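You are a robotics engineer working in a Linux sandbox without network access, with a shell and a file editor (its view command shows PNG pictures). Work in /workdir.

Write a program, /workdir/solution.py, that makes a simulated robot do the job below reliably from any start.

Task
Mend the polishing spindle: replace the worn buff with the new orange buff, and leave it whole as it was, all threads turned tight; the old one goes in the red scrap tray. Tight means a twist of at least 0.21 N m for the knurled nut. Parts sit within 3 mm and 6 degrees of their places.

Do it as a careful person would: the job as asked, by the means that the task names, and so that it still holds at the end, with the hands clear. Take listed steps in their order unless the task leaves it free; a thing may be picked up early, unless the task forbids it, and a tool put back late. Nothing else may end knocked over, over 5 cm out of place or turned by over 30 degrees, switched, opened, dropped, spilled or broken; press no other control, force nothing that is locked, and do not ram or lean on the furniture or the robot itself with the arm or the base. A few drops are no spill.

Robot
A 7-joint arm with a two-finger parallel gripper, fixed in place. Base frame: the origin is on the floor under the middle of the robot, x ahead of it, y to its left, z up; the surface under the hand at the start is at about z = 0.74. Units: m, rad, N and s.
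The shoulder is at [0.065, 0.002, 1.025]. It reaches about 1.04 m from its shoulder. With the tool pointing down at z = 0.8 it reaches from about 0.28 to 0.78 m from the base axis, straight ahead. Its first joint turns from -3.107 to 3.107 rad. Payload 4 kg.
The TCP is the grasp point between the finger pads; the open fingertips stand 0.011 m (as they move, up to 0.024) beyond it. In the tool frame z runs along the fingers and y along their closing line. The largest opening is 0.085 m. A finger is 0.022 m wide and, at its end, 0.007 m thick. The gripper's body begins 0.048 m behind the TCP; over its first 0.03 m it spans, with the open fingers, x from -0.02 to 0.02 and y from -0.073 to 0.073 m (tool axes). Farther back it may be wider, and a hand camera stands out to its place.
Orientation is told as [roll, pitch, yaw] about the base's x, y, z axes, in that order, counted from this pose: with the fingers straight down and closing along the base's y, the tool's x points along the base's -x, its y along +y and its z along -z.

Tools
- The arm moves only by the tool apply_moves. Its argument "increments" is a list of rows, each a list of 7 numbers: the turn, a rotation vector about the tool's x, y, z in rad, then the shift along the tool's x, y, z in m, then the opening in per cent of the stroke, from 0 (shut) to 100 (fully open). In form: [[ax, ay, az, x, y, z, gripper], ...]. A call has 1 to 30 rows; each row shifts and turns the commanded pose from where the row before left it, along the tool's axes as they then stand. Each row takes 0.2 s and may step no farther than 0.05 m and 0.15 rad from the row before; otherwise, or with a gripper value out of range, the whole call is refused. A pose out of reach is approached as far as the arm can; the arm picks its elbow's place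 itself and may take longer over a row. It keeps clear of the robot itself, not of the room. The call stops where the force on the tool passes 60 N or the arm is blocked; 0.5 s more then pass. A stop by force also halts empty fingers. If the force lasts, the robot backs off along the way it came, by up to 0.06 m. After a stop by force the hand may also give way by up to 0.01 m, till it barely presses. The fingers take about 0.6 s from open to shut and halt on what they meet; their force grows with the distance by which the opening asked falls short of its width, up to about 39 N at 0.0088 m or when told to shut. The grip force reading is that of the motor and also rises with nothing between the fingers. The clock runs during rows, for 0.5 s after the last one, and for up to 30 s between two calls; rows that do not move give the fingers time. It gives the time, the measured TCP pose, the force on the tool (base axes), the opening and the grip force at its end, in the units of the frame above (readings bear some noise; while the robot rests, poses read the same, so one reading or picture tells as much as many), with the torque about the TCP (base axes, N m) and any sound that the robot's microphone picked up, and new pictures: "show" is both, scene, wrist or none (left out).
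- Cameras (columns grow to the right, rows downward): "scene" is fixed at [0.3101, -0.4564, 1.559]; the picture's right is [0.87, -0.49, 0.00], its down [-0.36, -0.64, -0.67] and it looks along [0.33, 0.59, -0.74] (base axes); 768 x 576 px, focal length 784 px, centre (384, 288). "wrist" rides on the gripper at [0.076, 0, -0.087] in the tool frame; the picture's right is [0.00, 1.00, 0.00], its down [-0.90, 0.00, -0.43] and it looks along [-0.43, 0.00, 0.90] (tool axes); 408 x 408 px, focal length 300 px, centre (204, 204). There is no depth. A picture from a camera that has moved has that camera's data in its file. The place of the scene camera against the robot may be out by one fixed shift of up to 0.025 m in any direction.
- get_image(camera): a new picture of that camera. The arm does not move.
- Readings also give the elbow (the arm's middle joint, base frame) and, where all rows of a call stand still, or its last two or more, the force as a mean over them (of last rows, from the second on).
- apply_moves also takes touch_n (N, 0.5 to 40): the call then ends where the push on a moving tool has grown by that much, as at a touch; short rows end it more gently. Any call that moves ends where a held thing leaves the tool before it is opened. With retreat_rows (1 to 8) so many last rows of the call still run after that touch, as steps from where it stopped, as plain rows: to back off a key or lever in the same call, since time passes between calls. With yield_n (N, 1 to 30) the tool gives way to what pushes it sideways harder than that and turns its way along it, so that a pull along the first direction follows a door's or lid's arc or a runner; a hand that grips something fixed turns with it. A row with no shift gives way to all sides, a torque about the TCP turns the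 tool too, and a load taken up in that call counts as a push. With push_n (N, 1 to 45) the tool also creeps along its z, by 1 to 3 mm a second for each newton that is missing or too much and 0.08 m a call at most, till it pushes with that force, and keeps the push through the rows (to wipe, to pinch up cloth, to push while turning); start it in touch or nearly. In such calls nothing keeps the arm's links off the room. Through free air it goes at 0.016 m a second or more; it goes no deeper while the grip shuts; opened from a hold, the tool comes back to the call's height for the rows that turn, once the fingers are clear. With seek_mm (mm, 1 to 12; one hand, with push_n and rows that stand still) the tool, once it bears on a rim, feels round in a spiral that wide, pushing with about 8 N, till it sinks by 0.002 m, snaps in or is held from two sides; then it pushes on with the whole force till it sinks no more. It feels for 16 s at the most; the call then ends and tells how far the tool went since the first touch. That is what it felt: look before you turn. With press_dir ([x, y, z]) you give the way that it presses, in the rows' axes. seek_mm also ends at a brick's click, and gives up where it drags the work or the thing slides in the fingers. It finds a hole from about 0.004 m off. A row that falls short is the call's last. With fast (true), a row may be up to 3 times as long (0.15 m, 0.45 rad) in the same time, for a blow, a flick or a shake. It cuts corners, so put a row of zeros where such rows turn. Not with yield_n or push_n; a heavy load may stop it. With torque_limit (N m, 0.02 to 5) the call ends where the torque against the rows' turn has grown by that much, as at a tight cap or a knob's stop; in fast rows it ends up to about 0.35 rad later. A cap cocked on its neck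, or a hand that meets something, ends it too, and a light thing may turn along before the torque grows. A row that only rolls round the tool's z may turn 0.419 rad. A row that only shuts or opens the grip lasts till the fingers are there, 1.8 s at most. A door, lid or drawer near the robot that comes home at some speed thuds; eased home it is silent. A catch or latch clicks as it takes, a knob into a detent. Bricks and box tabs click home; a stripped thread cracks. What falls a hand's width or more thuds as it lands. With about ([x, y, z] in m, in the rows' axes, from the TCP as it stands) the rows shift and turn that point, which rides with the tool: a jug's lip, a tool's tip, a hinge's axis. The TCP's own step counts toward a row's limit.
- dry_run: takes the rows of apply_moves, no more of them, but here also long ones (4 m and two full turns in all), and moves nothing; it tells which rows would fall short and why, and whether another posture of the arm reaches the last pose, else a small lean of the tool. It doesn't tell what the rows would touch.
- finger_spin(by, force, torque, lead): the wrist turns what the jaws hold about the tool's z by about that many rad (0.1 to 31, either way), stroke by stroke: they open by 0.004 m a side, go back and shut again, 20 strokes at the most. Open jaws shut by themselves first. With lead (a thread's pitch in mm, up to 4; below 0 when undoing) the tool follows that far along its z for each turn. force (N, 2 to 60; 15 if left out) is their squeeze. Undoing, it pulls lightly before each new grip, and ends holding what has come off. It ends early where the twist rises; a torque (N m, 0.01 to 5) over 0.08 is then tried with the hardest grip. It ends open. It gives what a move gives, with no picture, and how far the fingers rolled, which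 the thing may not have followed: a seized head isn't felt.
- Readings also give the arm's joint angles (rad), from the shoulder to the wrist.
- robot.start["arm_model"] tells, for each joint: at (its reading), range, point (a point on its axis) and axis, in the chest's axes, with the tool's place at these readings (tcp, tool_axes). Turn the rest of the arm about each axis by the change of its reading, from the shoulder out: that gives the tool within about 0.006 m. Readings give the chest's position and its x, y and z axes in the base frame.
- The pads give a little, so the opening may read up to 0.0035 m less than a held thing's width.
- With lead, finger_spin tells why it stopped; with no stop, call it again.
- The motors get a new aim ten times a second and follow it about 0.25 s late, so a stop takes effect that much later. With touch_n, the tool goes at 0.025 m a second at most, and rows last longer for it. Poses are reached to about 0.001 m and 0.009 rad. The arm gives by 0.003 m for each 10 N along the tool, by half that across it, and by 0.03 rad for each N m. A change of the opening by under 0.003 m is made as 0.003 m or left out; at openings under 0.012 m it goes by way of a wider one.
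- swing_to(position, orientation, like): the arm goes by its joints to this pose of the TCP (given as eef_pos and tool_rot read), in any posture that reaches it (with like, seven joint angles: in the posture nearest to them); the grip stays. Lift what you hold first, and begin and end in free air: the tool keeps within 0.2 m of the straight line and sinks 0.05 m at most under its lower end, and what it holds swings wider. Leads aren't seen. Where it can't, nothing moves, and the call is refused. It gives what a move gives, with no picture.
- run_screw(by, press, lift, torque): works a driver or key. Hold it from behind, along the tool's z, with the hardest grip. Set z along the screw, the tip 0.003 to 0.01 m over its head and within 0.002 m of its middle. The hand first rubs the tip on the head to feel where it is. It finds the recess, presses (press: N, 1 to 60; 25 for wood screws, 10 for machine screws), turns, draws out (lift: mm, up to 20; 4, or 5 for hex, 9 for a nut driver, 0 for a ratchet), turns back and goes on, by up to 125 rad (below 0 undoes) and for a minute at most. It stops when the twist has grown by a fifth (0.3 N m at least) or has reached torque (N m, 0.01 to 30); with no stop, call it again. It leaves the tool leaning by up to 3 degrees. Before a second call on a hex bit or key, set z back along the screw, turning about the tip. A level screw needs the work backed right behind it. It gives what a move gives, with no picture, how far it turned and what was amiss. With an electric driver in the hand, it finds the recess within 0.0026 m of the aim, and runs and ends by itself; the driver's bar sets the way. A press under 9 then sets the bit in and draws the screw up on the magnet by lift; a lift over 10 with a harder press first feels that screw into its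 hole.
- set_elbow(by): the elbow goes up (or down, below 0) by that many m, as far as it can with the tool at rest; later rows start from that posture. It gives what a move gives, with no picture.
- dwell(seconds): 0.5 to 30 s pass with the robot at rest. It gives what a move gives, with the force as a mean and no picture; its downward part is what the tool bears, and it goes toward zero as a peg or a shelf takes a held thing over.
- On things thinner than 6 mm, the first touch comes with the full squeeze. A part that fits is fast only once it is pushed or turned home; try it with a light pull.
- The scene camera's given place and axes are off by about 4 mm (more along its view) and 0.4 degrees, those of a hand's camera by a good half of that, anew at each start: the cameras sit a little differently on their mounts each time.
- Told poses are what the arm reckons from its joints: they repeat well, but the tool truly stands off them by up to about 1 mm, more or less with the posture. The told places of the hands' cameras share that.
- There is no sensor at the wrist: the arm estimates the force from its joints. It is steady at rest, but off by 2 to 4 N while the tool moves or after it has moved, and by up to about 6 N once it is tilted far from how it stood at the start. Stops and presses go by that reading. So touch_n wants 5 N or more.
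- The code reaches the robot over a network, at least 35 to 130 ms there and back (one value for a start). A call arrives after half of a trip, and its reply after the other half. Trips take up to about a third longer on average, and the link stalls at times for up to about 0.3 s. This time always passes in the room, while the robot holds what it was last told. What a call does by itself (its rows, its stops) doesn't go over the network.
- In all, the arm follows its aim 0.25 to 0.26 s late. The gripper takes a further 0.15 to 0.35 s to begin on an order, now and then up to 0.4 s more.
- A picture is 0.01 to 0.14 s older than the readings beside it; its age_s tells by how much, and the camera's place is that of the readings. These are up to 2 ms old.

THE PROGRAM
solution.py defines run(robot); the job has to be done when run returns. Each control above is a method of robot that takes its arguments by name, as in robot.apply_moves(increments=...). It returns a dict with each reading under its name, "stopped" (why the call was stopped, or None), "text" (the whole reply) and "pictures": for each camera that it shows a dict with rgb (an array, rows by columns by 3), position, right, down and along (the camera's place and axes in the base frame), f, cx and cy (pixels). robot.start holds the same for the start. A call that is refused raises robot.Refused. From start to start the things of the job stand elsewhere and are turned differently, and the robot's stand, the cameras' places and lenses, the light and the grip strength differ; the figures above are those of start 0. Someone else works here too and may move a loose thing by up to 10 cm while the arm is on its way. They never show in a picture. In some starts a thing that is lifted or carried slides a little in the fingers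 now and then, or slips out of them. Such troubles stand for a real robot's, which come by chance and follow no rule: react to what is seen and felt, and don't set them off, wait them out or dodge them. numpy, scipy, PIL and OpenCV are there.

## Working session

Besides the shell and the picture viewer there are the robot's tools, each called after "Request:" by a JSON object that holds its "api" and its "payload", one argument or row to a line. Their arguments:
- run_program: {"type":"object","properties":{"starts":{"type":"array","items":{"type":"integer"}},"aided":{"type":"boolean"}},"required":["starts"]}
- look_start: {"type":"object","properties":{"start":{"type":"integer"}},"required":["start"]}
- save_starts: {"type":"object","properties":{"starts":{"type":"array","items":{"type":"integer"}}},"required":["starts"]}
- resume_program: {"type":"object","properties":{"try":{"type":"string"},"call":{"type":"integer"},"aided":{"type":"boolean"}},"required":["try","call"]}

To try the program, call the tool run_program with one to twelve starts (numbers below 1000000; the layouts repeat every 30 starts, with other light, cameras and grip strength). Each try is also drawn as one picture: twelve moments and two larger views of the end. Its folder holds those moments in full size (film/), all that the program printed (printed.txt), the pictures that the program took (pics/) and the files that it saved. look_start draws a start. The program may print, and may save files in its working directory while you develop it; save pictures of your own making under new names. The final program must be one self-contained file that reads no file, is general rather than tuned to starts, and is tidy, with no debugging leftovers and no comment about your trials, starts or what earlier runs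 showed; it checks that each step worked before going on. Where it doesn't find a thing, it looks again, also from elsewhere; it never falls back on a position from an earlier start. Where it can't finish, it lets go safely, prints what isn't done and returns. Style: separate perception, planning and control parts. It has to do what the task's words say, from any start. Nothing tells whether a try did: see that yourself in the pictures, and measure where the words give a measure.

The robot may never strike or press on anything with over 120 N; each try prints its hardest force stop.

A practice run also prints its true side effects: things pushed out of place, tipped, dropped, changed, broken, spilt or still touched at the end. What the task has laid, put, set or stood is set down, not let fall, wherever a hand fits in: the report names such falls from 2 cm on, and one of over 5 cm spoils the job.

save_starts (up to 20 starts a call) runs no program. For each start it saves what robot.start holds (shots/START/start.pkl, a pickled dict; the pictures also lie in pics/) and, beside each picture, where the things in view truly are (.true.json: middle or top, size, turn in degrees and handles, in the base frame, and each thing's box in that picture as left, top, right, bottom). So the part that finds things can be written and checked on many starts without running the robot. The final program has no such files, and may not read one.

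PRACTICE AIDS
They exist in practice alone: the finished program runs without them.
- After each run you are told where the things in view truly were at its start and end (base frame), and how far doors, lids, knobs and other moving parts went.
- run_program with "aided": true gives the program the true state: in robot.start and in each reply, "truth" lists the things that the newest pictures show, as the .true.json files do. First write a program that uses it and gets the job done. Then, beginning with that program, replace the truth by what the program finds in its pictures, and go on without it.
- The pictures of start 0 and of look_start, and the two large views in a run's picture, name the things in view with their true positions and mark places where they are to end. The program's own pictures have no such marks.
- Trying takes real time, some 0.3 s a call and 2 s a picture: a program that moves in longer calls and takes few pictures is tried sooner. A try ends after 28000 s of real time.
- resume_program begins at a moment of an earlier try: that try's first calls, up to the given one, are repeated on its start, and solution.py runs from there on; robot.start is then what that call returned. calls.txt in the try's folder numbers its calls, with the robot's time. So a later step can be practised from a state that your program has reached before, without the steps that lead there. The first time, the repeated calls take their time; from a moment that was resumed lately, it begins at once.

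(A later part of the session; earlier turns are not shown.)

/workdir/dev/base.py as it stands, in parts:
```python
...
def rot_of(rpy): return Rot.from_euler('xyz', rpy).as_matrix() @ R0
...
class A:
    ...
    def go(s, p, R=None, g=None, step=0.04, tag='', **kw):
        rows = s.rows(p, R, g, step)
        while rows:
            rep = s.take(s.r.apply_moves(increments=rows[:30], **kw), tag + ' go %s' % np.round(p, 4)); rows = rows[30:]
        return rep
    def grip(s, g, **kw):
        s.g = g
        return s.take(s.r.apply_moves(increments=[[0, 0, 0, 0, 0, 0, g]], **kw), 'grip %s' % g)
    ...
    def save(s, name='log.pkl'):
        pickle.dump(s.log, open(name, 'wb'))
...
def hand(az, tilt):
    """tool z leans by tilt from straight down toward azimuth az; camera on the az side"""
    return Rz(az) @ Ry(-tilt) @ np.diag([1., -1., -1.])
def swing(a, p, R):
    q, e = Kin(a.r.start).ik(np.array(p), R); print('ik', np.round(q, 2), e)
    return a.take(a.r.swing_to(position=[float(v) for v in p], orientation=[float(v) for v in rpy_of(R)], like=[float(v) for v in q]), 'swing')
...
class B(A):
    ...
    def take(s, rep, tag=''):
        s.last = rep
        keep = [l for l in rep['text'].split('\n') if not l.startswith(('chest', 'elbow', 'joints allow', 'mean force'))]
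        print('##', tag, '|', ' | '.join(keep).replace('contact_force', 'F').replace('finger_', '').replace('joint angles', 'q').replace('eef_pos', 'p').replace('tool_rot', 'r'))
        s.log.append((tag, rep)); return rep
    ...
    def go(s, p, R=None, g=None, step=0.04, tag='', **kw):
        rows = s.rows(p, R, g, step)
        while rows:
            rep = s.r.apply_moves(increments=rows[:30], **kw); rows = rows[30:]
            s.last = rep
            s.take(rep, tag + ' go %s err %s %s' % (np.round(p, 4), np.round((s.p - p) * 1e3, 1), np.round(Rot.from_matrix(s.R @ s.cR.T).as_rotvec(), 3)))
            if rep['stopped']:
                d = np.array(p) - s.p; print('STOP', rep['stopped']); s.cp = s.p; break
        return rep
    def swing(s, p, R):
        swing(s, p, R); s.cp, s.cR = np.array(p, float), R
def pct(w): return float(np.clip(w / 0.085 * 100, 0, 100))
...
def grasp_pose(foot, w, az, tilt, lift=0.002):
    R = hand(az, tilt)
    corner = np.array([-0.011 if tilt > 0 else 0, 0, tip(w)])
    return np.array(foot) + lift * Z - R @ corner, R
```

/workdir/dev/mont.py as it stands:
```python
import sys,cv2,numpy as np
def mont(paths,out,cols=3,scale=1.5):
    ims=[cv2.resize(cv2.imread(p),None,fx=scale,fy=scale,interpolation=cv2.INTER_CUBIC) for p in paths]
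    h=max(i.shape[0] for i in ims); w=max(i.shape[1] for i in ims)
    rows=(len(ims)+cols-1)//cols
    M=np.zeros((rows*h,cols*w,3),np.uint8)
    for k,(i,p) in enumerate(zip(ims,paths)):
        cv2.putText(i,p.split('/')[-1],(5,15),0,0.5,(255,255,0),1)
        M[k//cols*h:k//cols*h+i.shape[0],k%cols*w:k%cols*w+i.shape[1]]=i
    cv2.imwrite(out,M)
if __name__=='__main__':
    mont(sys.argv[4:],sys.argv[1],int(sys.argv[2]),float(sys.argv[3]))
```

```bash
cd /workdir && cat dev/base.py > solution.py; cat >> solution.py <<'EOF'
def run(robot):
    robot.start['arm_model'] = pickle.load(open('/workdir/shots/0/start.pkl', 'rb'))['arm_model']
    a = B(robot); a.g = 0
    c = np.array([0.595, 0.06, 0])
    V = hand(-1.0, 0)
    a.go(c + 0.97 * Z)
    a.go(c + 0.97 * Z, rot_of([0, 0, -0.75]))
    a.swing(c + [-0.1, 0.1, 1.05], V)
    P = c + [-0.15, 0.07, 0]
    a.go(P + 0.96 * Z); a.go(P + 0.775 * Z); a.go(P + 0.76 * Z, touch_n=6, step=0.002); a.grip(55, show='wrist')
    a.go(P + 0.96 * Z)
    az, T = -1.2, 0.70
    a.swing(c + [-0.05, 0.05, 1.05], hand(az, T))
    parts = [('flange', 0.872, 0.022, 0.004, [-0.17, 0.22]), ('white', 0.852, 0.052, 0, [-0.08, 0.28]), ('spacer', 0.838, 0.026, 0, [-0.17, 0.30]),
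             ('yellow', 0.822, 0.052, 0, [-0.07, 0.16]), ('spacer', 0.808, 0.026, 0, [-0.14, -0.05])]
    for name, z, w, drop, d in parts:
        print('=====', name)
        p, R = grasp_pose(c + z * Z, w, az, T)
        top, _ = grasp_pose(c + 0.92 * Z, w, az, T)
        a.go(top, R, g=pct(w + 0.016), show='wrist')
        a.go(p, touch_n=8, show='wrist')
        a.grip(0, show='both')
        a.go(top, touch_n=10, show='wrist')
        q, _ = grasp_pose(c + [*d, 0.74 + drop], w, az, T)
        a.go(q * [1, 1, 0] + top[2] * Z); a.go(q + 0.008 * Z); a.go(q - 0.004 * Z, touch_n=6, step=0.002)
        a.grip(pct(w + 0.016), show='wrist')
        a.go(q + 0.05 * Z, show='wrist')
        print([(t['name'], t['centre'], t['tilt']) for t in a.last['truth'] if 'centre' in t])
        a.go(q * [1, 1, 0] + top[2] * Z)
    a.save()
EOF
```

```text
(no output)
```

Request:
{"api": "resume_program", "payload": {
  "try": "007_start0",
  "call": 48,
  "aided": true
}}

```text
start 0: the program ran to its end; ended at 398 s after 59 calls; force stops 7, the hardest at 82 N; side effects: none; picture: runs/008_start0/film.png
truly, at the start (base frame, m): new orange buff middle [0.593, -0.147, 0.748], turned 118.0 degrees; yellow buff middle [0.595, 0.06, 0.83], turned -90.0 degrees; white buff middle [0.595, 0.06, 0.86], turned -90.0 degrees; steel flange middle [0.595, 0.06, 0.874], turned -90.0 degrees; knurled nut middle [0.595, 0.06, 0.887], turned -90.0 degrees; red tip cap middle [0.595, 0.06, 0.905], turned -90.0 degrees; worn buff middle [0.595, 0.06, 0.8], turned -90.0 degrees; red scrap tray top [0.655, 0.28, 0.744], turned -90.0 degrees
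truly, at the end (base frame, m): new orange buff middle [0.593, -0.147, 0.748], turned 118.0 degrees; yellow buff middle [0.595, 0.06, 0.83], turned -89.0 degrees; black spacer middle [0.595, 0.06, 0.845], turned -106.0 degrees; white buff middle [0.595, 0.06, 0.86], turned -126.0 degrees; steel flange middle [0.426, 0.28, 0.746], turned -89.0 degrees; knurled nut middle [0.446, 0.13, 0.746], turned 78.0 degrees; red tip cap middle [0.446, 0.211, 0.749], turned -90.0 degrees; worn buff middle [0.595, 0.06, 0.8], turned -89.0 degrees; red scrap tray top [0.655, 0.28, 0.744], turned -90.0 degrees; scrap tray middle [0.655, 0.28, 0.754], turned -90.0 degrees
0.529 -0.168 -0.189] | t: 389.1 | p: [0.5568, 0.1698, 0.9544] | r: [-0.057, 1.253, 1.698] | F: [1.3, -2.3, 0.1] | torque: [0.21, -0.11, -0.17] | gap: 0.0 | force: 31.3 | q: [1.234, 1.332, 1.204, 1.082, 0.07, 1.555, -1.792] | stops so far: 8, the hardest at 82 N
##  go [0.4525 0.0164 0.9472] err [-42.8 130.7   3. ] [-0.53  -0.172 -0.186] | t: 390.5 | p: [0.4097, 0.1471, 0.9502] | r: [-0.065, 1.255, 1.695] | F: [1.2, -0.7, -0.2] | torque: [0.17, -0.05, -0.1] | gap: 0.0 | force: 31.5 | q: [1.597, 1.25, 1.241, 1.595, 0.052, 1.396, -1.876] | stops so far: 8, the hardest at 82 N
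##  go [0.4525 0.0164 0.7752] err [-24.6  41.7  27.8] [-0.53  -0.169 -0.19 ] | t: 392.2 | p: [0.4279, 0.0581, 0.803] | r: [-0.058, 1.255, 1.697] | F: [2.4, -0.8, 0.2] | torque: [0.16, -0.1, -0.11] | gap: 0.0 | force: 31.4 | q: [1.477, 1.489, 1.084, 1.752, -0.096, 1.038, -1.986] | stops so far: 8, the hardest at 82 N
##  go [0.4525 0.0164 0.7632] err [-22.7  36.2  30.3] [-0.53  -0.169 -0.19 ] | t: 394.1 | p: [0.4298, 0.0526, 0.7935] | r: [-0.058, 1.255, 1.697] | F: [1.5, -1.9, 1.4] | torque: [0.13, 0.0, -0.11] | gap: 0.0 | force: 31.3 | q: [1.466, 1.506, 1.073, 1.754, -0.106, 1.019, -1.991] | stops so far: 8, the hardest at 82 N
## grip 49.41176470588234 | t: 395.3 | p: [0.4298, 0.0525, 0.7935] | r: [-0.058, 1.255, 1.697] | F: [1.5, -1.9, 1.2] | torque: [0.11, 0.0, -0.1] | gap: 0.042 | force: 0.1 | q: [1.466, 1.506, 1.073, 1.754, -0.106, 1.019, -1.991] | stops so far: 8, the hardest at 82 N
##  go [0.4525 0.0164 0.8172] err [-28.2  64.7  22.4] [-0.526 -0.169 -0.188] | t: 396.3 | p: [0.4243, 0.0811, 0.8396] | r: [-0.061, 1.251, 1.696] | F: [0.6, -1.6, 0.4] | torque: [0.13, -0.1, -0.02] | gap: 0.042 | force: 0.1 | q: [1.51, 1.419, 1.124, 1.733, -0.059, 1.119, -1.96] | stops so far: 8, the hardest at 82 N
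[('new orange buff', [0.593, -0.147, 0.748], 0), ('yellow buff', [0.595, 0.06, 0.83], 0), ('white buff', [0.595, 0.06, 0.86], 0), ('steel flange', [0.426, 0.28, 0.746], 0), ('knurled nut', [0.446, 0.13, 0.746], 0), ('red tip cap', [0.446, 0.211, 0.749], 0), ('worn buff', [0.595, 0.06, 0.8], 0), ('scrap tray', [0.655, 0.28, 0.754], 0), ('leaflet', [0.848, -0.055, 0.873], 0)]
##  go [0.4525 0.0164 0.9472] err [-42.7 130.9   2.7] [-0.529 -0.168 -0.189] | t: 397.8 | p: [0.4098, 0.1473, 0.9499] | r: [-0.057, 1.253, 1.698] | F: [1.0, -0.6, -1.7] | torque: [-0.17, -0.15, -0.01] | gap: 0.042 | force: 0.0 | q: [1.592, 1.246, 1.232, 1.592, 0.056, 1.401, -1.881] | stops so far: 8, the hardest at 82 N
```

```bash
cd /workdir && grep -v '^\[(' runs/008_start0/printed.txt | sed 's/| torque: [^|]*//' | head -34 | cut -c1-420
```

```text
##  go [0.595 0.06  0.97 ] err [0.5 0.9 0. ] [ 0.002 -0.001  0.003] | t: 278.6 | p: [0.5955, 0.0609, 0.97] | r: [-0.001, -0.002, 0.662] | F: [-0.8, -0.2, -0.6] | gap: 0.0287 | force: 39.2 | q: [-0.44, 0.972, -1.368, 1.243, 0.944, 1.593, 3.054]
##  go [0.595 0.06  0.97 ] err [0.  0.5 0.1] [ 0.006 -0.     0.008] | t: 281.4 | p: [0.595, 0.0605, 0.9701] | r: [0.005, 0.004, -0.742] | F: [1.2, 0.6, -1.5] | gap: 0.0287 | force: 38.8 | q: [-0.391, 0.834, -1.082, 1.246, 0.716, 1.45, 1.789]
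ik [ 0.35  0.38  0.    1.38  0.    1.39 -1.35] 7.545804804159246e-16
## swing | t: 291.2 | p: [0.4948, 0.16, 1.05] | r: [-0.002, 0.002, 2.145] | F: [0.5, -0.1, -1.9] | gap: 0.0287 | force: 38.9 | q: [0.33, 0.375, -0.03, 1.379, 0.012, 1.388, -1.356]
##  go [0.445 0.13  0.96 ] err [ 0.  -0.2  0.8] [-0.001 -0.003  0.003] | t: 292.5 | p: [0.445, 0.1298, 0.9608] | r: [-0.002, 0.002, 2.145] | F: [1.6, 1.5, -2.0] | gap: 0.0287 | force: 39.0 | q: [0.302, 0.319, -0.026, 1.765, 0.01, 1.056, -1.33]
##  go [0.445 0.13  0.775] err [-0.2 -0.2  0.2] [-0.001 -0.003  0.005] | t: 294.0 | p: [0.4448, 0.1298, 0.7752] | r: [-0.002, 0.002, 2.147] | F: [1.9, 0.9, -0.4] | gap: 0.0287 | force: 38.4 | q: [0.319, 0.649, -0.005, 1.991, 0.009, 0.499, -1.326]
##  go [0.445 0.13  0.76 ] err [-0.4  0.6  4.5] [-0.001 -0.003  0.005] | t: 296.1 | p: [0.4446, 0.1306, 0.7645] | r: [-0.002, 0.002, 2.147] | F: [1.6, -0.3, 2.2] | gap: 0.0287 | force: 39.1 | q: [0.321, 0.674, -0.003, 1.995, 0.007, 0.471, -1.326] | stopped in row 8: the force on the tool changed by as much as was asked; the commanded pose now lies on the row's line, as far along as the tool got
STOP stopped in row 8: the force on the tool changed by as much as was asked; the commanded pose now lies on the row's line, as far along as the tool got
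## grip 55 | t: 297.3 | p: [0.4446, 0.1306, 0.7645] | r: [-0.002, 0.002, 2.147] | F: [1.5, -0.4, 2.1] | gap: 0.0473 | force: 0.2 | q: [0.321, 0.674, -0.003, 1.995, 0.007, 0.471, -1.326]
##  go [0.445 0.13  0.96 ] err [-0.1  0.2  0.5] [-0.    -0.004  0.005] | t: 299.0 | p: [0.4449, 0.1302, 0.9605] | r: [-0.003, 0.002, 2.147] | F: [0.9, 1.1, -0.3] | gap: 0.0473 | force: 0.1 | q: [0.33, 0.318, 0.009, 1.766, -0.002, 1.054, -1.316]
ik [ 0.62  0.52  0.    1.38  0.68  1.47 -1.97] 4.847473806101718e-16
## swing | t: 301.7 | p: [0.5451, 0.1108, 1.0504] | r: [0.0, 0.698, 1.943] | F: [0.5, -1.7, -0.5] | gap: 0.0473 | force: 0.1 | q: [0.625, 0.524, 0.01, 1.375, 0.672, 1.471, -1.965]
===== flange
##  go [0.5925 0.0665 0.9474] err [ 0.2  0.1 -0.5] [ 0.001  0.002 -0.002] | t: 303.1 | p: [0.5927, 0.0666, 0.9469] | r: [0.002, 0.698, 1.941] | F: [1.5, 1.3, 0.1] | gap: 0.0383 | force: 0.0 | q: [0.532, 0.67, 0.056, 1.473, 0.716, 1.201, -2.025]
##  go [0.5925 0.0665 0.8994] err [-0.4 -0.2 -0.1] [0.001 0.002 0.   ] | t: 305.6 | p: [0.5921, 0.0663, 0.8993] | r: [0.002, 0.698, 1.943] | F: [1.3, -0.7, 2.3] | gap: 0.0383 | force: 0.2 | q: [0.529, 0.735, 0.051, 1.527, 0.75, 1.114, -2.114]
## grip 0 | t: 306.9 | p: [0.5921, 0.0665, 0.8996] | r: [0.0, 0.698, 1.943] | F: [1.5, -1.0, 2.7] | gap: 0.0215 | force: 38.5 | q: [0.529, 0.735, 0.051, 1.527, 0.75, 1.114, -2.114]
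##  go [0.5925 0.0665 0.9474] err [-0.6  0.2  0.5] [0.001 0.002 0.   ] | t: 309.4 | p: [0.5919, 0.0667, 0.9479] | r: [0.002, 0.698, 1.943] | F: [0.5, -1.9, -1.0] | gap: 0.0215 | force: 38.9 | q: [0.527, 0.667, 0.045, 1.477, 0.721, 1.203, -2.028]
##  go [0.4225 0.2865 0.9474] err [-0.3  0.3 -0.1] [-0.002  0.001 -0.001] | t: 311.4 | p: [0.4222, 0.2868, 0.9473] | r: [0.002, 0.702, 1.942] | F: [2.1, -0.6, -0.2] | gap: 0.0215 | force: 38.1 | q: [0.993, 0.733, -0.047, 1.353, 0.564, 1.548, -2.393]
##  go [0.4225 0.2865 0.7794] err [ 0.5 -0.6  0.2] [-0.    -0.    -0.001] | t: 312.9 | p: [0.423, 0.2859, 0.7796] | r: [0.0, 0.7, 1.941] | F: [0.7, -0.9, -0.2] | gap: 0.0215 | force: 39.2 | q: [0.997, 0.988, -0.035, 1.45, 0.604, 1.243, -2.581]
##  go [0.4225 0.2865 0.7674] err [ 0.1 -0.2  4.5] [-0. -0.  0.] | t: 315.0 | p: [0.4226, 0.2863, 0.7719] | r: [0.0, 0.7, 1.942] | F: [2.8, 0.1, 1.7] | gap: 0.0215 | force: 38.6 | q: [1.0, 1.004, -0.031, 1.449, 0.602, 1.23, -2.587] | stopped in row 7: the force on the tool changed by as much as was asked; the commanded pose now lies on the row's line, as far along as the tool got
STOP stopped in row 7: the force on the tool changed by as much as was asked; the commanded pose now lies on the row's line, as far along as the tool got
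## grip 44.705882352941174 | t: 316.2 | p: [0.4226, 0.2862, 0.7719] | r: [0.0, 0.7, 1.942] | F: [3.3, 0.0, 1.1] | gap: 0.0383 | force: 0.0 | q: [1.0, 1.004, -0.031, 1.449, 0.602, 1.23, -2.587]
##  go [0.4225 0.2865 0.8214] err [ 0.1 -0.5 -0.3] [0.001 0.002 0.   ] | t: 317.1 | p: [0.4226, 0.286, 0.8211] | r: [0.002, 0.698, 1.943] | F: [1.0, 0.8, -0.5] | gap: 0.0383 | force: 0.2 | q: [0.998, 0.915, -0.031, 1.449, 0.583, 1.304, -2.534]
##  go [0.4225 0.2865 0.9474] err [ 0.4 -0.3  0.7] [0.002 0.001 0.001] | t: 318.7 | p: [0.4229, 0.2862, 0.9481] | r: [0.0, 0.698, 1.943] | F: [2.0, -1.9, -0.1] | gap: 0.0383 | force: 0.0 | q: [0.99, 0.73, -0.049, 1.351, 0.564, 1.546, -2.389]
===== white
##  go [0.5933 0.0643 0.9445] err [-0.2  1.   1. ] [0.002 0.001 0.001] | t: 321.6 | p: [0.5931, 0.0653, 0.9455] | r: [0.0, 0.698, 1.943] | F: [0.9, 0.8, 0.5] | gap: 0.0684 | force: 0.0 | q: [0.531, 0.67, 0.059, 1.48, 0.716, 1.192, -2.026]
##  go [0.5933 0.0643 0.8765] err [0.6 0.1 0.6] [ 0.002  0.001 -0.001] | t: 325.6 | p: [0.5939, 0.0644, 0.8771] | r: [0.0, 0.698, 1.941] | F: [-0.1, 1.2, 1.2] | gap: 0.0684 | force: 0.0 | q: [0.532, 0.77, 0.065, 1.541, 0.757, 1.07, -2.143]
## grip 0 | t: 327.5 | p: [0.5926, 0.0645, 0.8783] | r: [0.007, 0.702, 1.945] | F: [-1.7, 0.6, 4.2] | gap: 0.042 | force: 38.5 | q: [0.536, 0.771, 0.065, 1.538, 0.756, 1.079, -2.14]
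##  go [0.5933 0.0643 0.9445] err [ -0.7   0.2 -66.1] [-0.002  0.005 -0.002] | t: 328.6 | p: [0.5926, 0.0645, 0.8784] | r: [0.007, 0.7, 1.944] | F: [-0.4, 1.0, -3.0] | gap: 0.0423 | force: 38.6 | q: [0.536, 0.77, 0.068, 1.539, 0.754, 1.075, -2.138] | stopped in row 1: the force on the tool changed by as much as was asked; the commanded pose now lies on the row's line, as far along as the tool got
STOP stopped in row 1: the force on the tool changed by as much as was asked; the commanded pose now lies on the row's line, as far along as the tool got
##  go [0.5133 0.3443 0.9445] err [  79.2 -277.8  -65.7] [-0.042 -0.001 -0.037] | t: 329.7 | p: [0.5925, 0.0665, 0.8788] | r: [0.019, 0.74, 1.917] | F: [2.9, -2.7, -3.0] | gap: 0.0415 | force: 38.0 | q: [0.567, 0.803, 0.094, 1.499, 0.742, 1.129, -2.159] | stops so far: 1, the hardest at 60 N | stopped in row 3: the force on the tool passed its limit at 60 N (the readings are from after the stop); the commanded pose i
STOP stopped in row 3: the force on the tool passed its limit at 60 N (the readings are from after the stop); the commanded pose is now the measured one
##  go [0.5133 0.3443 0.7725] err [  77.  -269.9  102.8] [-0.159 -0.043 -0.087] | t: 330.9 | p: [0.5903, 0.0744, 0.8753] | r: [0.016, 0.864, 1.866] | F: [-1.3, 0.3, -0.3] | gap: 0.0412 | force: 37.1 | q: [0.648, 0.887, 0.138, 1.442, 0.773, 1.227, -2.255] | stops so far: 2, the hardest at 68 N | stopped in row 3: the force on the tool passed its limit at 68 N (the readings are from after the stop); the commanded pose 
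STOP stopped in row 3: the force on the tool passed its limit at 68 N (the readings are from after the stop); the commanded pose is now the measured one
```

```bash
cd /workdir && grep -n "" runs/008_start0/calls.txt | sed -n 60,76p | tr '\n' ';'; python3 dev/mont.py dev/v.png 4 1.2 $(ls runs/008_start0/pics/*wrist.png | sed -n 2,12p)
```

```text
60:60 306.9 s apply_moves;61:61 309.4 s apply_moves;62:62 311.4 s apply_moves;63:63 312.9 s apply_moves;64:64 315.0 s apply_moves;65:65 316.2 s apply_moves;66:66 317.1 s apply_moves;67:67 318.7 s apply_moves;68:68 321.6 s apply_moves;69:69 325.6 s apply_moves;70:70 327.5 s apply_moves;71:71 328.6 s apply_moves;72:72 329.7 s apply_moves;73:73 330.9 s apply_moves;74:74 332.5 s apply_moves;75:75 333.6 s apply_moves;76:76 335.8 s apply_moves;
```

View /workdir/dev/v.png

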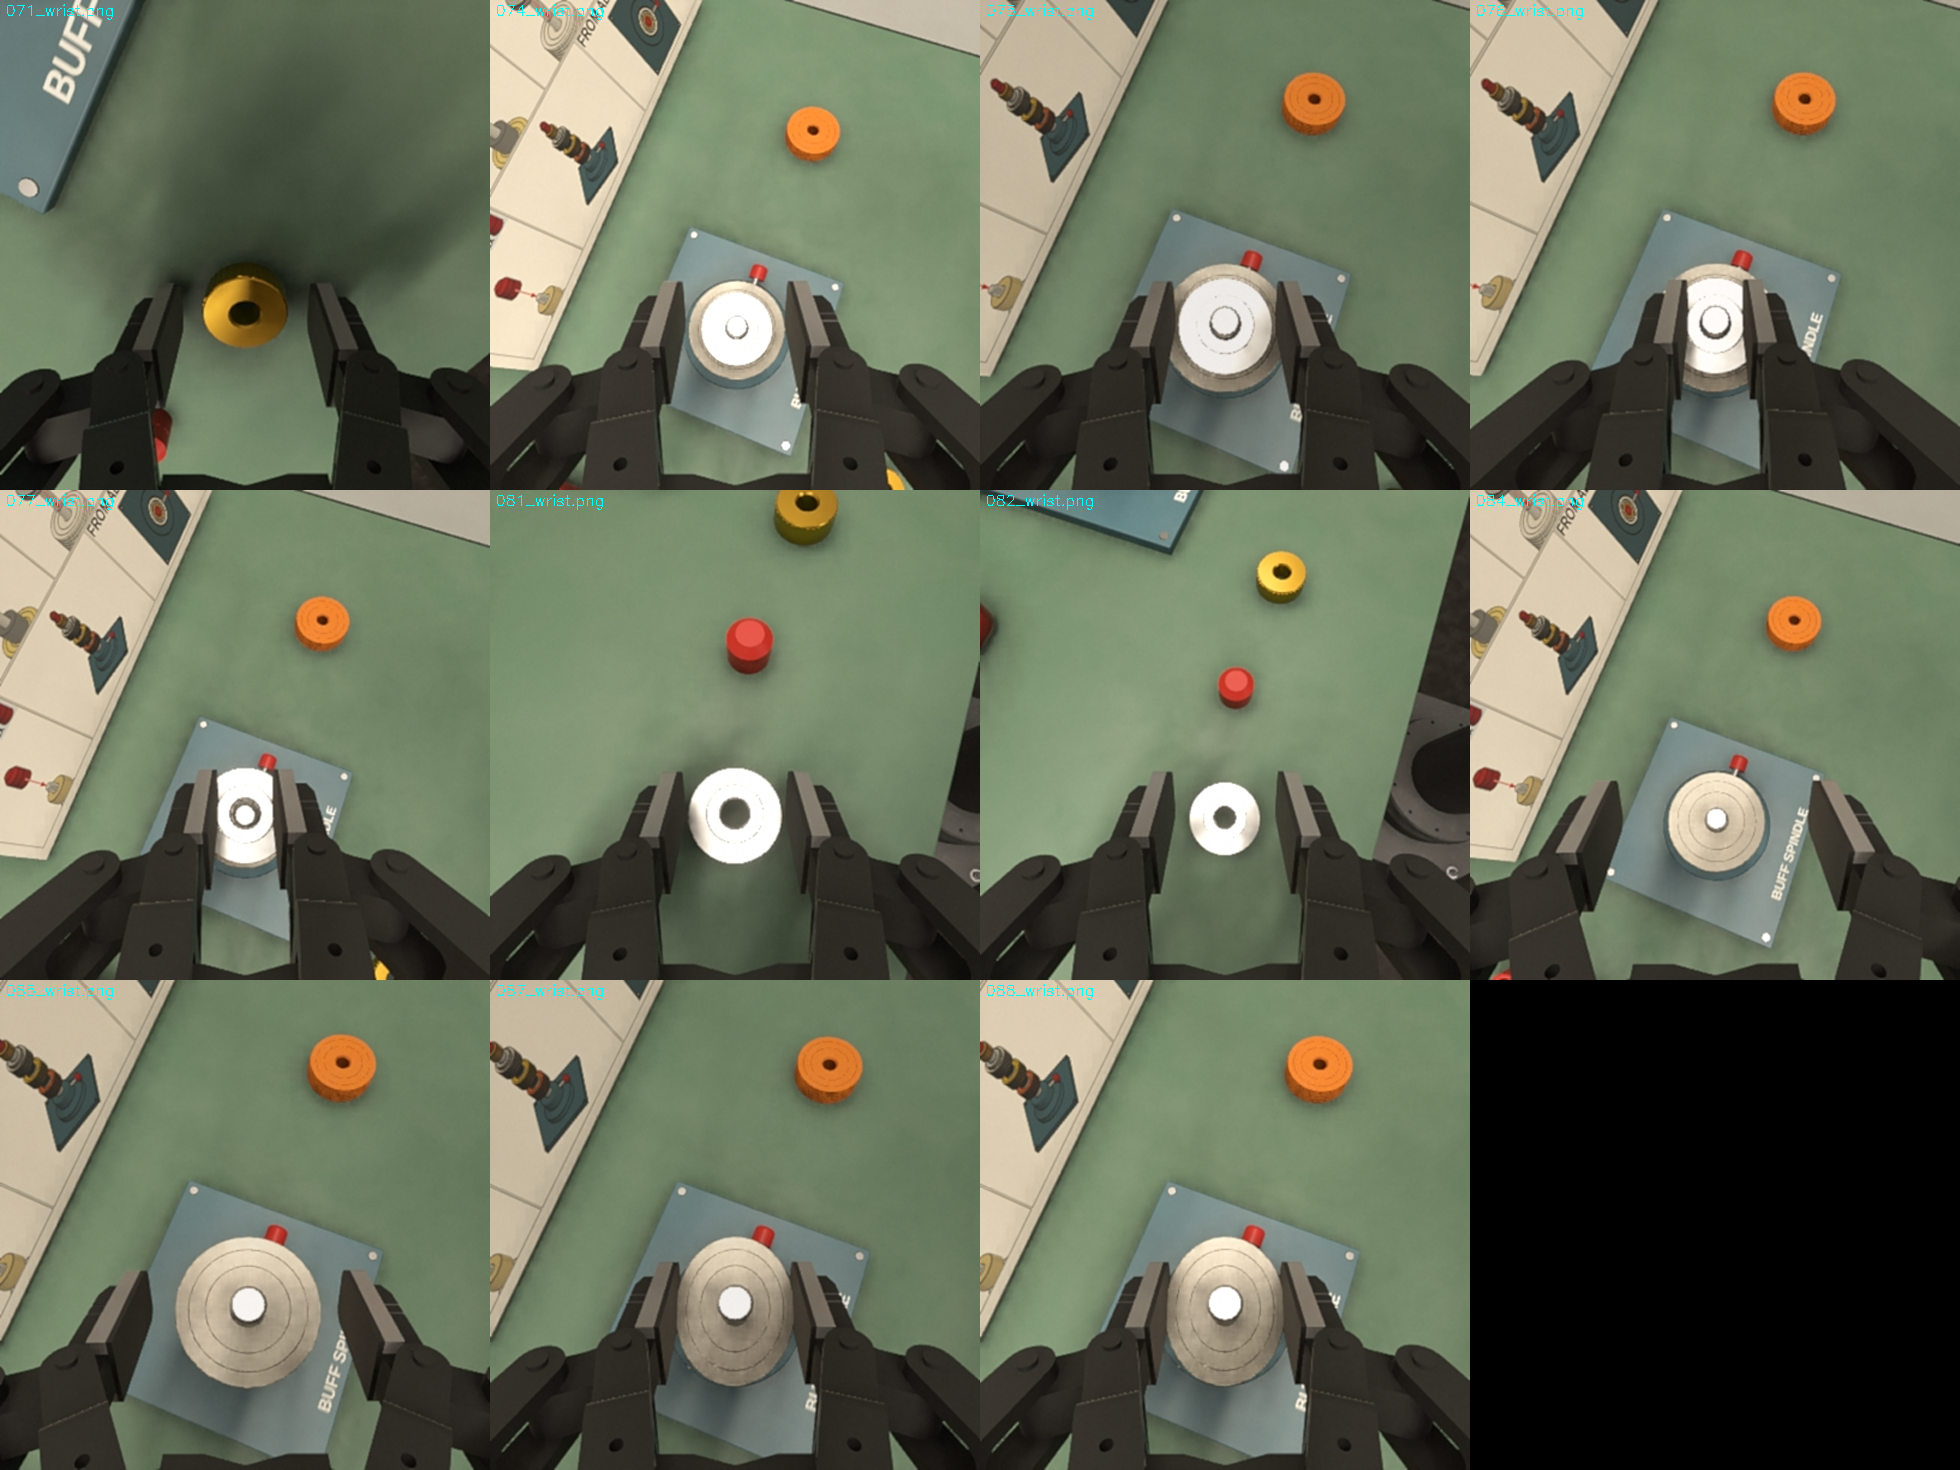

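```bash
cd /workdir && sed -i "s/d = np.array(p) - s.p; print('STOP', rep\['stopped'\]); s.cp = s.p; break/s.cp = s.p\n                if not kw.get('touch_n') or 'limit' in rep['stopped']: s.save(); raise SystemExit('stopped')\n                break/" dev/base.py && sed -i "s/'joints allow', 'mean force'))\]/'joints allow', 'mean force', 'torque', 'joint ang'))]/; s/print('##', tag, '|', ' | '.join(keep)/print('##', tag, '|', ' | '.join(k[:60] for k in keep)/" dev/base.py && cat dev/base.py > solution.py; cat >> solution.py <<'EOF'
def run(robot):
    robot.start['arm_model'] = pickle.load(open('/workdir/shots/0/start.pkl', 'rb'))['arm_model']
    a = B(robot); a.g = 80
    c = np.array([0.595, 0.06, 0])
    az, T = -1.2, 0.70
    p, R = grasp_pose(c + 0.852 * Z, 0.05, az, T)
    a.go(p, R)
    for w in (0.051, 0.050, 0.049, 0.048, 0.046):
        a.grip(pct(0.06))
        a.grip(pct(w), show='wrist')
        a.go(p + 0.004 * Z, step=0.002)
        a.go(p + 0.012 * Z, step=0.002, touch_n=15)
        a.go(p, step=0.002, touch_n=15)
    a.save()
EOF
```

```text
(no output)
```

Request:
{"api": "resume_program", "payload": {
  "try": "008_start0",
  "call": 69,
  "aided": true
}}

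```text
start 0: the program ran to its end; ended at 360 s after 26 calls; force stops 0; side effects: buff white is still touched; picture: runs/009_start0/film.png
truly, at the start (base frame, m): new orange buff middle [0.593, -0.147, 0.748], turned 118.0 degrees; yellow buff middle [0.595, 0.06, 0.83], turned -90.0 degrees; white buff middle [0.595, 0.06, 0.86], turned -90.0 degrees; steel flange middle [0.595, 0.06, 0.874], turned -90.0 degrees; knurled nut middle [0.595, 0.06, 0.887], turned -90.0 degrees; red tip cap middle [0.595, 0.06, 0.905], turned -90.0 degrees; worn buff middle [0.595, 0.06, 0.8], turned -90.0 degrees; red scrap tray top [0.655, 0.28, 0.744], turned -90.0 degrees
truly, at the end (base frame, m): new orange buff middle [0.593, -0.147, 0.748], turned 118.0 degrees; yellow buff middle [0.595, 0.06, 0.83], turned -90.0 degrees; white buff middle [0.595, 0.06, 0.86], turned -86.0 degrees; steel flange middle [0.426, 0.28, 0.746], turned -89.0 degrees; knurled nut middle [0.446, 0.13, 0.746], turned 78.0 degrees; red tip cap middle [0.446, 0.211, 0.749], turned -90.0 degrees; worn buff middle [0.595, 0.06, 0.8], turned -90.0 degrees; scrap tray middle [0.655, 0.28, 0.754], turned -90.0 degrees; leaflet middle [0.848, -0.055, 0.873], turned -87.0 degrees
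.7, -1.1, 0.9] | gap: 0.0597 | force: 0.2
## grip 57.647058823529406 | t: 342.5 | p: [0.5931, 0.0641, 0.8766] | r: [0.0, 0.698, 1.941] | F: [0.7, -1.3, 1.4] | gap: 0.0493 | force: 1.4
##  go [0.5932 0.0645 0.8808] err [-0.3 -0.4 -0.8] [0.002 0.001 0.   ] | t: 343.7 | p: [0.5929, 0.0641, 0.88] | r: [0.0, 0.698, 1.942] | F: [1.4, 0.8, -0.8] | gap: 0.0493 | force: 1.2
##  go [0.5932 0.0645 0.8888] err [-0.4 -0.4 -1. ] [ 0.002  0.001 -0.001] | t: 345.2 | p: [0.5928, 0.0641, 0.8878] | r: [0.0, 0.698, 1.941] | F: [1.8, -0.4, 1.2] | gap: 0.0493 | force: 1.4
##  go [0.5932 0.0645 0.8768] err [-0.2 -0.1 -0.2] [ 0.002  0.001 -0.001] | t: 347.2 | p: [0.593, 0.0644, 0.8766] | r: [0.0, 0.698, 1.941] | F: [-1.2, -1.0, 2.8] | gap: 0.0493 | force: 1.4
## grip 70.58823529411764 | t: 348.3 | p: [0.593, 0.0643, 0.8754] | r: [0.0, 0.698, 1.942] | F: [1.5, -0.3, 1.2] | gap: 0.06 | force: 0.2
## grip 56.470588235294116 | t: 349.5 | p: [0.5929, 0.0643, 0.8769] | r: [0.002, 0.698, 1.942] | F: [1.5, -0.1, 2.4] | gap: 0.0487 | force: 1.7
##  go [0.5932 0.0645 0.8808] err [-0.2 -0.5 -0.9] [ 0.001  0.002 -0.001] | t: 350.7 | p: [0.593, 0.064, 0.8799] | r: [0.002, 0.698, 1.942] | F: [2.4, 0.1, 0.2] | gap: 0.0487 | force: 1.5
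##  go [0.5932 0.0645 0.8888] err [-0.3 -0.6 -0.6] [ 0.002  0.001 -0.001] | t: 352.2 | p: [0.5929, 0.0639, 0.8882] | r: [0.0, 0.698, 1.941] | F: [1.5, -0.8, 0.6] | gap: 0.0487 | force: 1.7
##  go [0.5932 0.0645 0.8768] err [-0.2 -0.5 -0.3] [-0.    -0.    -0.001] | t: 354.2 | p: [0.593, 0.064, 0.8765] | r: [0.0, 0.7, 1.941] | F: [1.0, -0.8, 3.8] | gap: 0.0487 | force: 1.8
## grip 70.58823529411764 | t: 355.3 | p: [0.5929, 0.064, 0.8753] | r: [0.002, 0.7, 1.943] | F: [2.0, 0.1, 2.0] | gap: 0.0609 | force: 0.0
## grip 54.11764705882353 | t: 356.5 | p: [0.5928, 0.0642, 0.8771] | r: [0.0, 0.7, 1.941] | F: [0.8, -1.5, 1.2] | gap: 0.0467 | force: 3.5
##  go [0.5932 0.0645 0.8808] err [-0.3 -0.2 -3. ] [ 0.003  0.004 -0.   ] | t: 357.7 | p: [0.5929, 0.0643, 0.8778] | r: [0.004, 0.696, 1.944] | F: [-0.8, -0.5, -5.3] | gap: 0.0464 | force: 2.8
##  go [0.5932 0.0645 0.8888] err [-0.4 -0.4 -8. ] [ 0.002  0.001 -0.001] | t: 358.8 | p: [0.5928, 0.0641, 0.8808] | r: [0.0, 0.698, 1.941] | F: [0.5, -1.7, -1.0] | gap: 0.0467 | force: 2.4 | stopped in row 1: the held thing left the tool; the commande
##  go [0.5932 0.0645 0.8768] err [-0.5 -0.5  0.5] [-0.    -0.    -0.001] | t: 359.9 | p: [0.5927, 0.064, 0.8773] | r: [0.0, 0.7, 1.941] | F: [0.0, -0.9, 3.4] | gap: 0.0467 | force: 3.6
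```

```bash
cd /workdir && cat runs/009*/printed.txt | cut -c1-220
```

```text
##  go [0.5932 0.0645 0.8768] err [ 0.3 -0.6 -0.5] [0.002 0.001 0.   ] | t: 326.4 | p: [0.5935, 0.0639, 0.8763] | r: [0.0, 0.698, 1.942] | F: [0.7, 0.7, -0.2] | gap: 0.0684 | force: 0.1
## grip 70.58823529411764 | t: 327.5 | p: [0.5935, 0.0639, 0.8763] | r: [0.0, 0.698, 1.942] | F: [0.5, 0.7, -0.3] | gap: 0.0603 | force: 0.0
## grip 59.999999999999986 | t: 328.5 | p: [0.5935, 0.0639, 0.8763] | r: [0.0, 0.698, 1.942] | F: [0.5, 0.2, -0.4] | gap: 0.0516 | force: 0.0
##  go [0.5932 0.0645 0.8808] err [-0.2 -0.9 -0.5] [0.002 0.001 0.   ] | t: 329.7 | p: [0.593, 0.0636, 0.8803] | r: [0.0, 0.698, 1.942] | F: [1.1, -1.8, 0.3] | gap: 0.0516 | force: 0.0
##  go [0.5932 0.0645 0.8888] err [-0.2 -0.5 -0.9] [0.002 0.001 0.   ] | t: 331.2 | p: [0.593, 0.064, 0.8879] | r: [0.0, 0.698, 1.942] | F: [1.3, -1.2, -1.5] | gap: 0.0516 | force: 0.0
##  go [0.5932 0.0645 0.8768] err [-0.   0.3 -0.8] [0.002 0.001 0.   ] | t: 333.2 | p: [0.5932, 0.0648, 0.876] | r: [0.0, 0.698, 1.942] | F: [1.8, 0.0, 0.7] | gap: 0.0516 | force: 0.0
## grip 70.58823529411764 | t: 334.3 | p: [0.5932, 0.0648, 0.8759] | r: [0.0, 0.698, 1.942] | F: [1.8, 0.0, 0.7] | gap: 0.0603 | force: 0.0
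## grip 58.82352941176471 | t: 335.5 | p: [0.5931, 0.0648, 0.8762] | r: [0.0, 0.698, 1.942] | F: [1.0, -0.2, 1.2] | gap: 0.0508 | force: 0.7
##  go [0.5932 0.0645 0.8808] err [ 0.1 -0.6 -0.3] [0.002 0.001 0.   ] | t: 336.7 | p: [0.5933, 0.0639, 0.8805] | r: [0.0, 0.698, 1.942] | F: [1.0, -1.0, -0.5] | gap: 0.0508 | force: 1.0
##  go [0.5932 0.0645 0.8888] err [ 0.1 -0.6 -0.6] [ 0.002  0.001 -0.001] | t: 338.2 | p: [0.5933, 0.0639, 0.8882] | r: [0.0, 0.698, 1.941] | F: [1.8, 0.7, 0.4] | gap: 0.0508 | force: 0.6
##  go [0.5932 0.0645 0.8768] err [ 0.1 -0.5 -0.5] [0.002 0.001 0.   ] | t: 340.2 | p: [0.5933, 0.064, 0.8763] | r: [0.0, 0.698, 1.942] | F: [1.6, -1.3, 1.5] | gap: 0.0508 | force: 0.8
## grip 70.58823529411764 | t: 341.3 | p: [0.5933, 0.064, 0.8763] | r: [0.0, 0.698, 1.942] | F: [1.7, -1.1, 0.9] | gap: 0.0597 | force: 0.2
## grip 57.647058823529406 | t: 342.5 | p: [0.5931, 0.0641, 0.8766] | r: [0.0, 0.698, 1.941] | F: [0.7, -1.3, 1.4] | gap: 0.0493 | force: 1.4
##  go [0.5932 0.0645 0.8808] err [-0.3 -0.4 -0.8] [0.002 0.001 0.   ] | t: 343.7 | p: [0.5929, 0.0641, 0.88] | r: [0.0, 0.698, 1.942] | F: [1.4, 0.8, -0.8] | gap: 0.0493 | force: 1.2
##  go [0.5932 0.0645 0.8888] err [-0.4 -0.4 -1. ] [ 0.002  0.001 -0.001] | t: 345.2 | p: [0.5928, 0.0641, 0.8878] | r: [0.0, 0.698, 1.941] | F: [1.8, -0.4, 1.2] | gap: 0.0493 | force: 1.4
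##  go [0.5932 0.0645 0.8768] err [-0.2 -0.1 -0.2] [ 0.002  0.001 -0.001] | t: 347.2 | p: [0.593, 0.0644, 0.8766] | r: [0.0, 0.698, 1.941] | F: [-1.2, -1.0, 2.8] | gap: 0.0493 | force: 1.4
## grip 70.58823529411764 | t: 348.3 | p: [0.593, 0.0643, 0.8754] | r: [0.0, 0.698, 1.942] | F: [1.5, -0.3, 1.2] | gap: 0.06 | force: 0.2
## grip 56.470588235294116 | t: 349.5 | p: [0.5929, 0.0643, 0.8769] | r: [0.002, 0.698, 1.942] | F: [1.5, -0.1, 2.4] | gap: 0.0487 | force: 1.7
##  go [0.5932 0.0645 0.8808] err [-0.2 -0.5 -0.9] [ 0.001  0.002 -0.001] | t: 350.7 | p: [0.593, 0.064, 0.8799] | r: [0.002, 0.698, 1.942] | F: [2.4, 0.1, 0.2] | gap: 0.0487 | force: 1.5
##  go [0.5932 0.0645 0.8888] err [-0.3 -0.6 -0.6] [ 0.002  0.001 -0.001] | t: 352.2 | p: [0.5929, 0.0639, 0.8882] | r: [0.0, 0.698, 1.941] | F: [1.5, -0.8, 0.6] | gap: 0.0487 | force: 1.7
##  go [0.5932 0.0645 0.8768] err [-0.2 -0.5 -0.3] [-0.    -0.    -0.001] | t: 354.2 | p: [0.593, 0.064, 0.8765] | r: [0.0, 0.7, 1.941] | F: [1.0, -0.8, 3.8] | gap: 0.0487 | force: 1.8
## grip 70.58823529411764 | t: 355.3 | p: [0.5929, 0.064, 0.8753] | r: [0.002, 0.7, 1.943] | F: [2.0, 0.1, 2.0] | gap: 0.0609 | force: 0.0
## grip 54.11764705882353 | t: 356.5 | p: [0.5928, 0.0642, 0.8771] | r: [0.0, 0.7, 1.941] | F: [0.8, -1.5, 1.2] | gap: 0.0467 | force: 3.5
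##  go [0.5932 0.0645 0.8808] err [-0.3 -0.2 -3. ] [ 0.003  0.004 -0.   ] | t: 357.7 | p: [0.5929, 0.0643, 0.8778] | r: [0.004, 0.696, 1.944] | F: [-0.8, -0.5, -5.3] | gap: 0.0464 | force: 2.8
##  go [0.5932 0.0645 0.8888] err [-0.4 -0.4 -8. ] [ 0.002  0.001 -0.001] | t: 358.8 | p: [0.5928, 0.0641, 0.8808] | r: [0.0, 0.698, 1.941] | F: [0.5, -1.7, -1.0] | gap: 0.0467 | force: 2.4 | stopped in row 1: the held t
##  go [0.5932 0.0645 0.8768] err [-0.5 -0.5  0.5] [-0.    -0.    -0.001] | t: 359.9 | p: [0.5927, 0.064, 0.8773] | r: [0.0, 0.7, 1.941] | F: [0.0, -0.9, 3.4] | gap: 0.0467 | force: 3.6
```

```bash
cd /workdir && cat dev/base.py > solution.py; cat >> solution.py <<'EOF'
def run(robot):
    robot.start['arm_model'] = pickle.load(open('/workdir/shots/0/start.pkl', 'rb'))['arm_model']
    a = B(robot); a.g = 80
    c = np.array([0.595, 0.06, 0])
    az, T = -1.2, 0.70
    def tr(): print([(t['name'][:6], t['centre'], t['tilt']) for t in a.last['truth'] if 'centre' in t and t['name'] not in ('leaflet', 'scrap tray')])
    def g(w): return pct(0.0485) if w > 0.04 else 0
    parts = [('white', 0.852, 0.049, 0, [-0.06, 0.30]), ('spacer', 0.838, 0.026, 0, [-0.17, 0.30]),
             ('yellow', 0.822, 0.049, 0, [-0.06, 0.16]), ('spacer', 0.808, 0.026, 0, [-0.16, -0.05]), ('worn', 0.792, 0.049, 0.004, [0.06, 0.22])]
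    for name, z, w, drop, d in parts:
        print('=====', name)
        p, R = grasp_pose(c + z * Z, w, az, T)
        top, _ = grasp_pose(c + 0.92 * Z, w, az, T)
        if name != 'white': a.go(top, R, g=pct(w + 0.018), show='wrist')
        a.go(p, R, touch_n=8, show='wrist')
        a.grip(g(w), show='both')
        rep = a.go(top, touch_n=10, show='wrist'); tr()
        if rep['stopped']: a.save(); return
        q, _ = grasp_pose(c + [*d, 0.74 + drop], w, az, T)
        a.go(q * [1, 1, 0] + top[2] * Z); a.go(q + 0.008 * Z, show='wrist'); a.go(q - 0.001 * Z, touch_n=6, step=0.002)
        a.grip(pct(w + 0.018), show='wrist')
        a.go(q + 0.05 * Z, show='wrist'); tr()
        a.go(q * [1, 1, 0] + top[2] * Z)
    a.go(top, show='both')
    a.go(top - 0.03 * Z, show='both')
    a.save()
EOF
```

```text
(no output)
```

Request:
{"api": "resume_program", "payload": {
  "try": "008_start0",
  "call": 69,
  "aided": true
}}

```text
start 0: the program ran to its end; ended at 417 s after 43 calls; force stops 0; side effects: buff worn is still touched; picture: runs/010_start0/film.png
truly, at the start (base frame, m): new orange buff middle [0.593, -0.147, 0.748], turned 118.0 degrees; yellow buff middle [0.595, 0.06, 0.83], turned -90.0 degrees; white buff middle [0.595, 0.06, 0.86], turned -90.0 degrees; steel flange middle [0.595, 0.06, 0.874], turned -90.0 degrees; knurled nut middle [0.595, 0.06, 0.887], turned -90.0 degrees; red tip cap middle [0.595, 0.06, 0.905], turned -90.0 degrees; worn buff middle [0.595, 0.06, 0.8], turned -90.0 degrees; red scrap tray top [0.655, 0.28, 0.744], turned -90.0 degrees
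truly, at the end (base frame, m): new orange buff middle [0.593, -0.147, 0.748], turned 118.0 degrees; black spacer middle [0.436, 0.011, 0.747], turned -89.0 degrees; yellow buff middle [0.536, 0.22, 0.748], turned -89.0 degrees; black spacer middle [0.426, 0.361, 0.747], turned -86.0 degrees; white buff middle [0.535, 0.361, 0.748], turned -90.0 degrees; steel flange middle [0.426, 0.28, 0.746], turned -89.0 degrees; knurled nut middle [0.446, 0.13, 0.746], turned 78.0 degrees; red tip cap middle [0.446, 0.211, 0.749], turned -90.0 degrees; worn buff middle [0.595, 0.06, 0.81], turned -86.0 degrees; scrap tray middle [0.655, 0.28, 0.754], turned -90.0 degrees; leaflet middle [0.848, -0.055, 0.873], turned -87.0 degrees
001  0.001] | t: 400.5 | p: [0.4311, 0.0187, 0.9458] | r: [-0.002, 0.7, 1.941] | F: [2.8, -1.0, -0.5] | gap: 0.0255 | force: 38.5
##  go [0.4325 0.0164 0.7752] err [-0.4  2.1 -0.6] [-0.    -0.    -0.003] | t: 402.8 | p: [0.4321, 0.0185, 0.7746] | r: [0.0, 0.7, 1.939] | F: [1.9, -0.5, 0.7] | gap: 0.0255 | force: 39.1
##  go [0.4325 0.0164 0.7662] err [-0.1  1.6 -0.4] [ 0.001 -0.001 -0.001] | t: 404.3 | p: [0.4324, 0.018, 0.7658] | r: [-0.002, 0.7, 1.939] | F: [1.1, 0.5, 4.1] | gap: 0.0255 | force: 39.0
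## grip 51.764705882352935 | t: 405.3 | p: [0.4322, 0.0181, 0.7645] | r: [0.0, 0.7, 1.939] | F: [2.0, -1.0, 1.2] | gap: 0.0444 | force: 0.0
##  go [0.4325 0.0164 0.8172] err [-1.   1.4 -0.4] [ 0.001 -0.001 -0.001] | t: 406.4 | p: [0.4315, 0.0178, 0.8168] | r: [-0.002, 0.7, 1.939] | F: [1.9, 0.4, 0.2] | gap: 0.0444 | force: 0.1
[('new or', [0.593, -0.147, 0.748], 0), ('black ', [0.436, 0.011, 0.747], 0), ('yellow', [0.536, 0.22, 0.748], 0), ('black ', [0.426, 0.361, 0.747], 0), ('white ', [0.535, 0.361, 0.748], 0), ('steel ', [0.426, 0.28, 0.746], 0), ('knurle', [0.446, 0.13, 0.746], 0), ('red ti', [0.446, 0.211, 0.749], 0), ('worn b', [0.595, 0.06, 0.8], 0)]
##  go [0.4325 0.0164 0.9472] err [-1.1  2.3 -1.2] [ 0.003 -0.002  0.002] | t: 407.8 | p: [0.4314, 0.0187, 0.946] | r: [-0.004, 0.698, 1.941] | F: [2.2, -0.4, 0.8] | gap: 0.0444 | force: 0.2
===== worn
##  go [0.5932 0.0646 0.945 ] err [-0.9  2.7 -1.5] [ 0.001  0.002 -0.004] | t: 409.4 | p: [0.5923, 0.0673, 0.9435] | r: [0.002, 0.698, 1.939] | F: [2.5, -0.6, 0.2] | gap: 0.0676 | force: 0.0
##  go [0.5932 0.0646 0.817 ] err [-0.8  2.5 -1.1] [ 0.002 -0.001 -0.001] | t: 415.0 | p: [0.5924, 0.0671, 0.8159] | r: [-0.002, 0.698, 1.939] | F: [1.1, 0.2, 0.0] | gap: 0.0673 | force: 0.0
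## grip 57.05882352941176 | t: 416.2 | p: [0.5919, 0.0669, 0.8157] | r: [0.0, 0.698, 1.939] | F: [-0.4, -0.9, 1.2] | gap: 0.0487 | force: 1.6
##  go [0.5932 0.0646 0.945 ] err [  -1.4    2.  -117.2] [ 0.002 -0.001 -0.001] | t: 417.1 | p: [0.5918, 0.0666, 0.8278] | r: [-0.002, 0.698, 1.939] | F: [1.8, 1.6, -1.2] | gap: 0.0487 | force: 1.2 | stopped in row 1: the held thing left the tool; the commande
[('new or', [0.593, -0.147, 0.748], 0), ('black ', [0.436, 0.011, 0.747], 0), ('yellow', [0.536, 0.22, 0.748], 0), ('black ', [0.426, 0.361, 0.747], 0), ('white ', [0.535, 0.361, 0.748], 0), ('steel ', [0.426, 0.28, 0.746], 0), ('knurle', [0.446, 0.13, 0.746], 0), ('red ti', [0.446, 0.211, 0.749], 0), ('worn b', [0.595, 0.06, 0.81], 1)]
```

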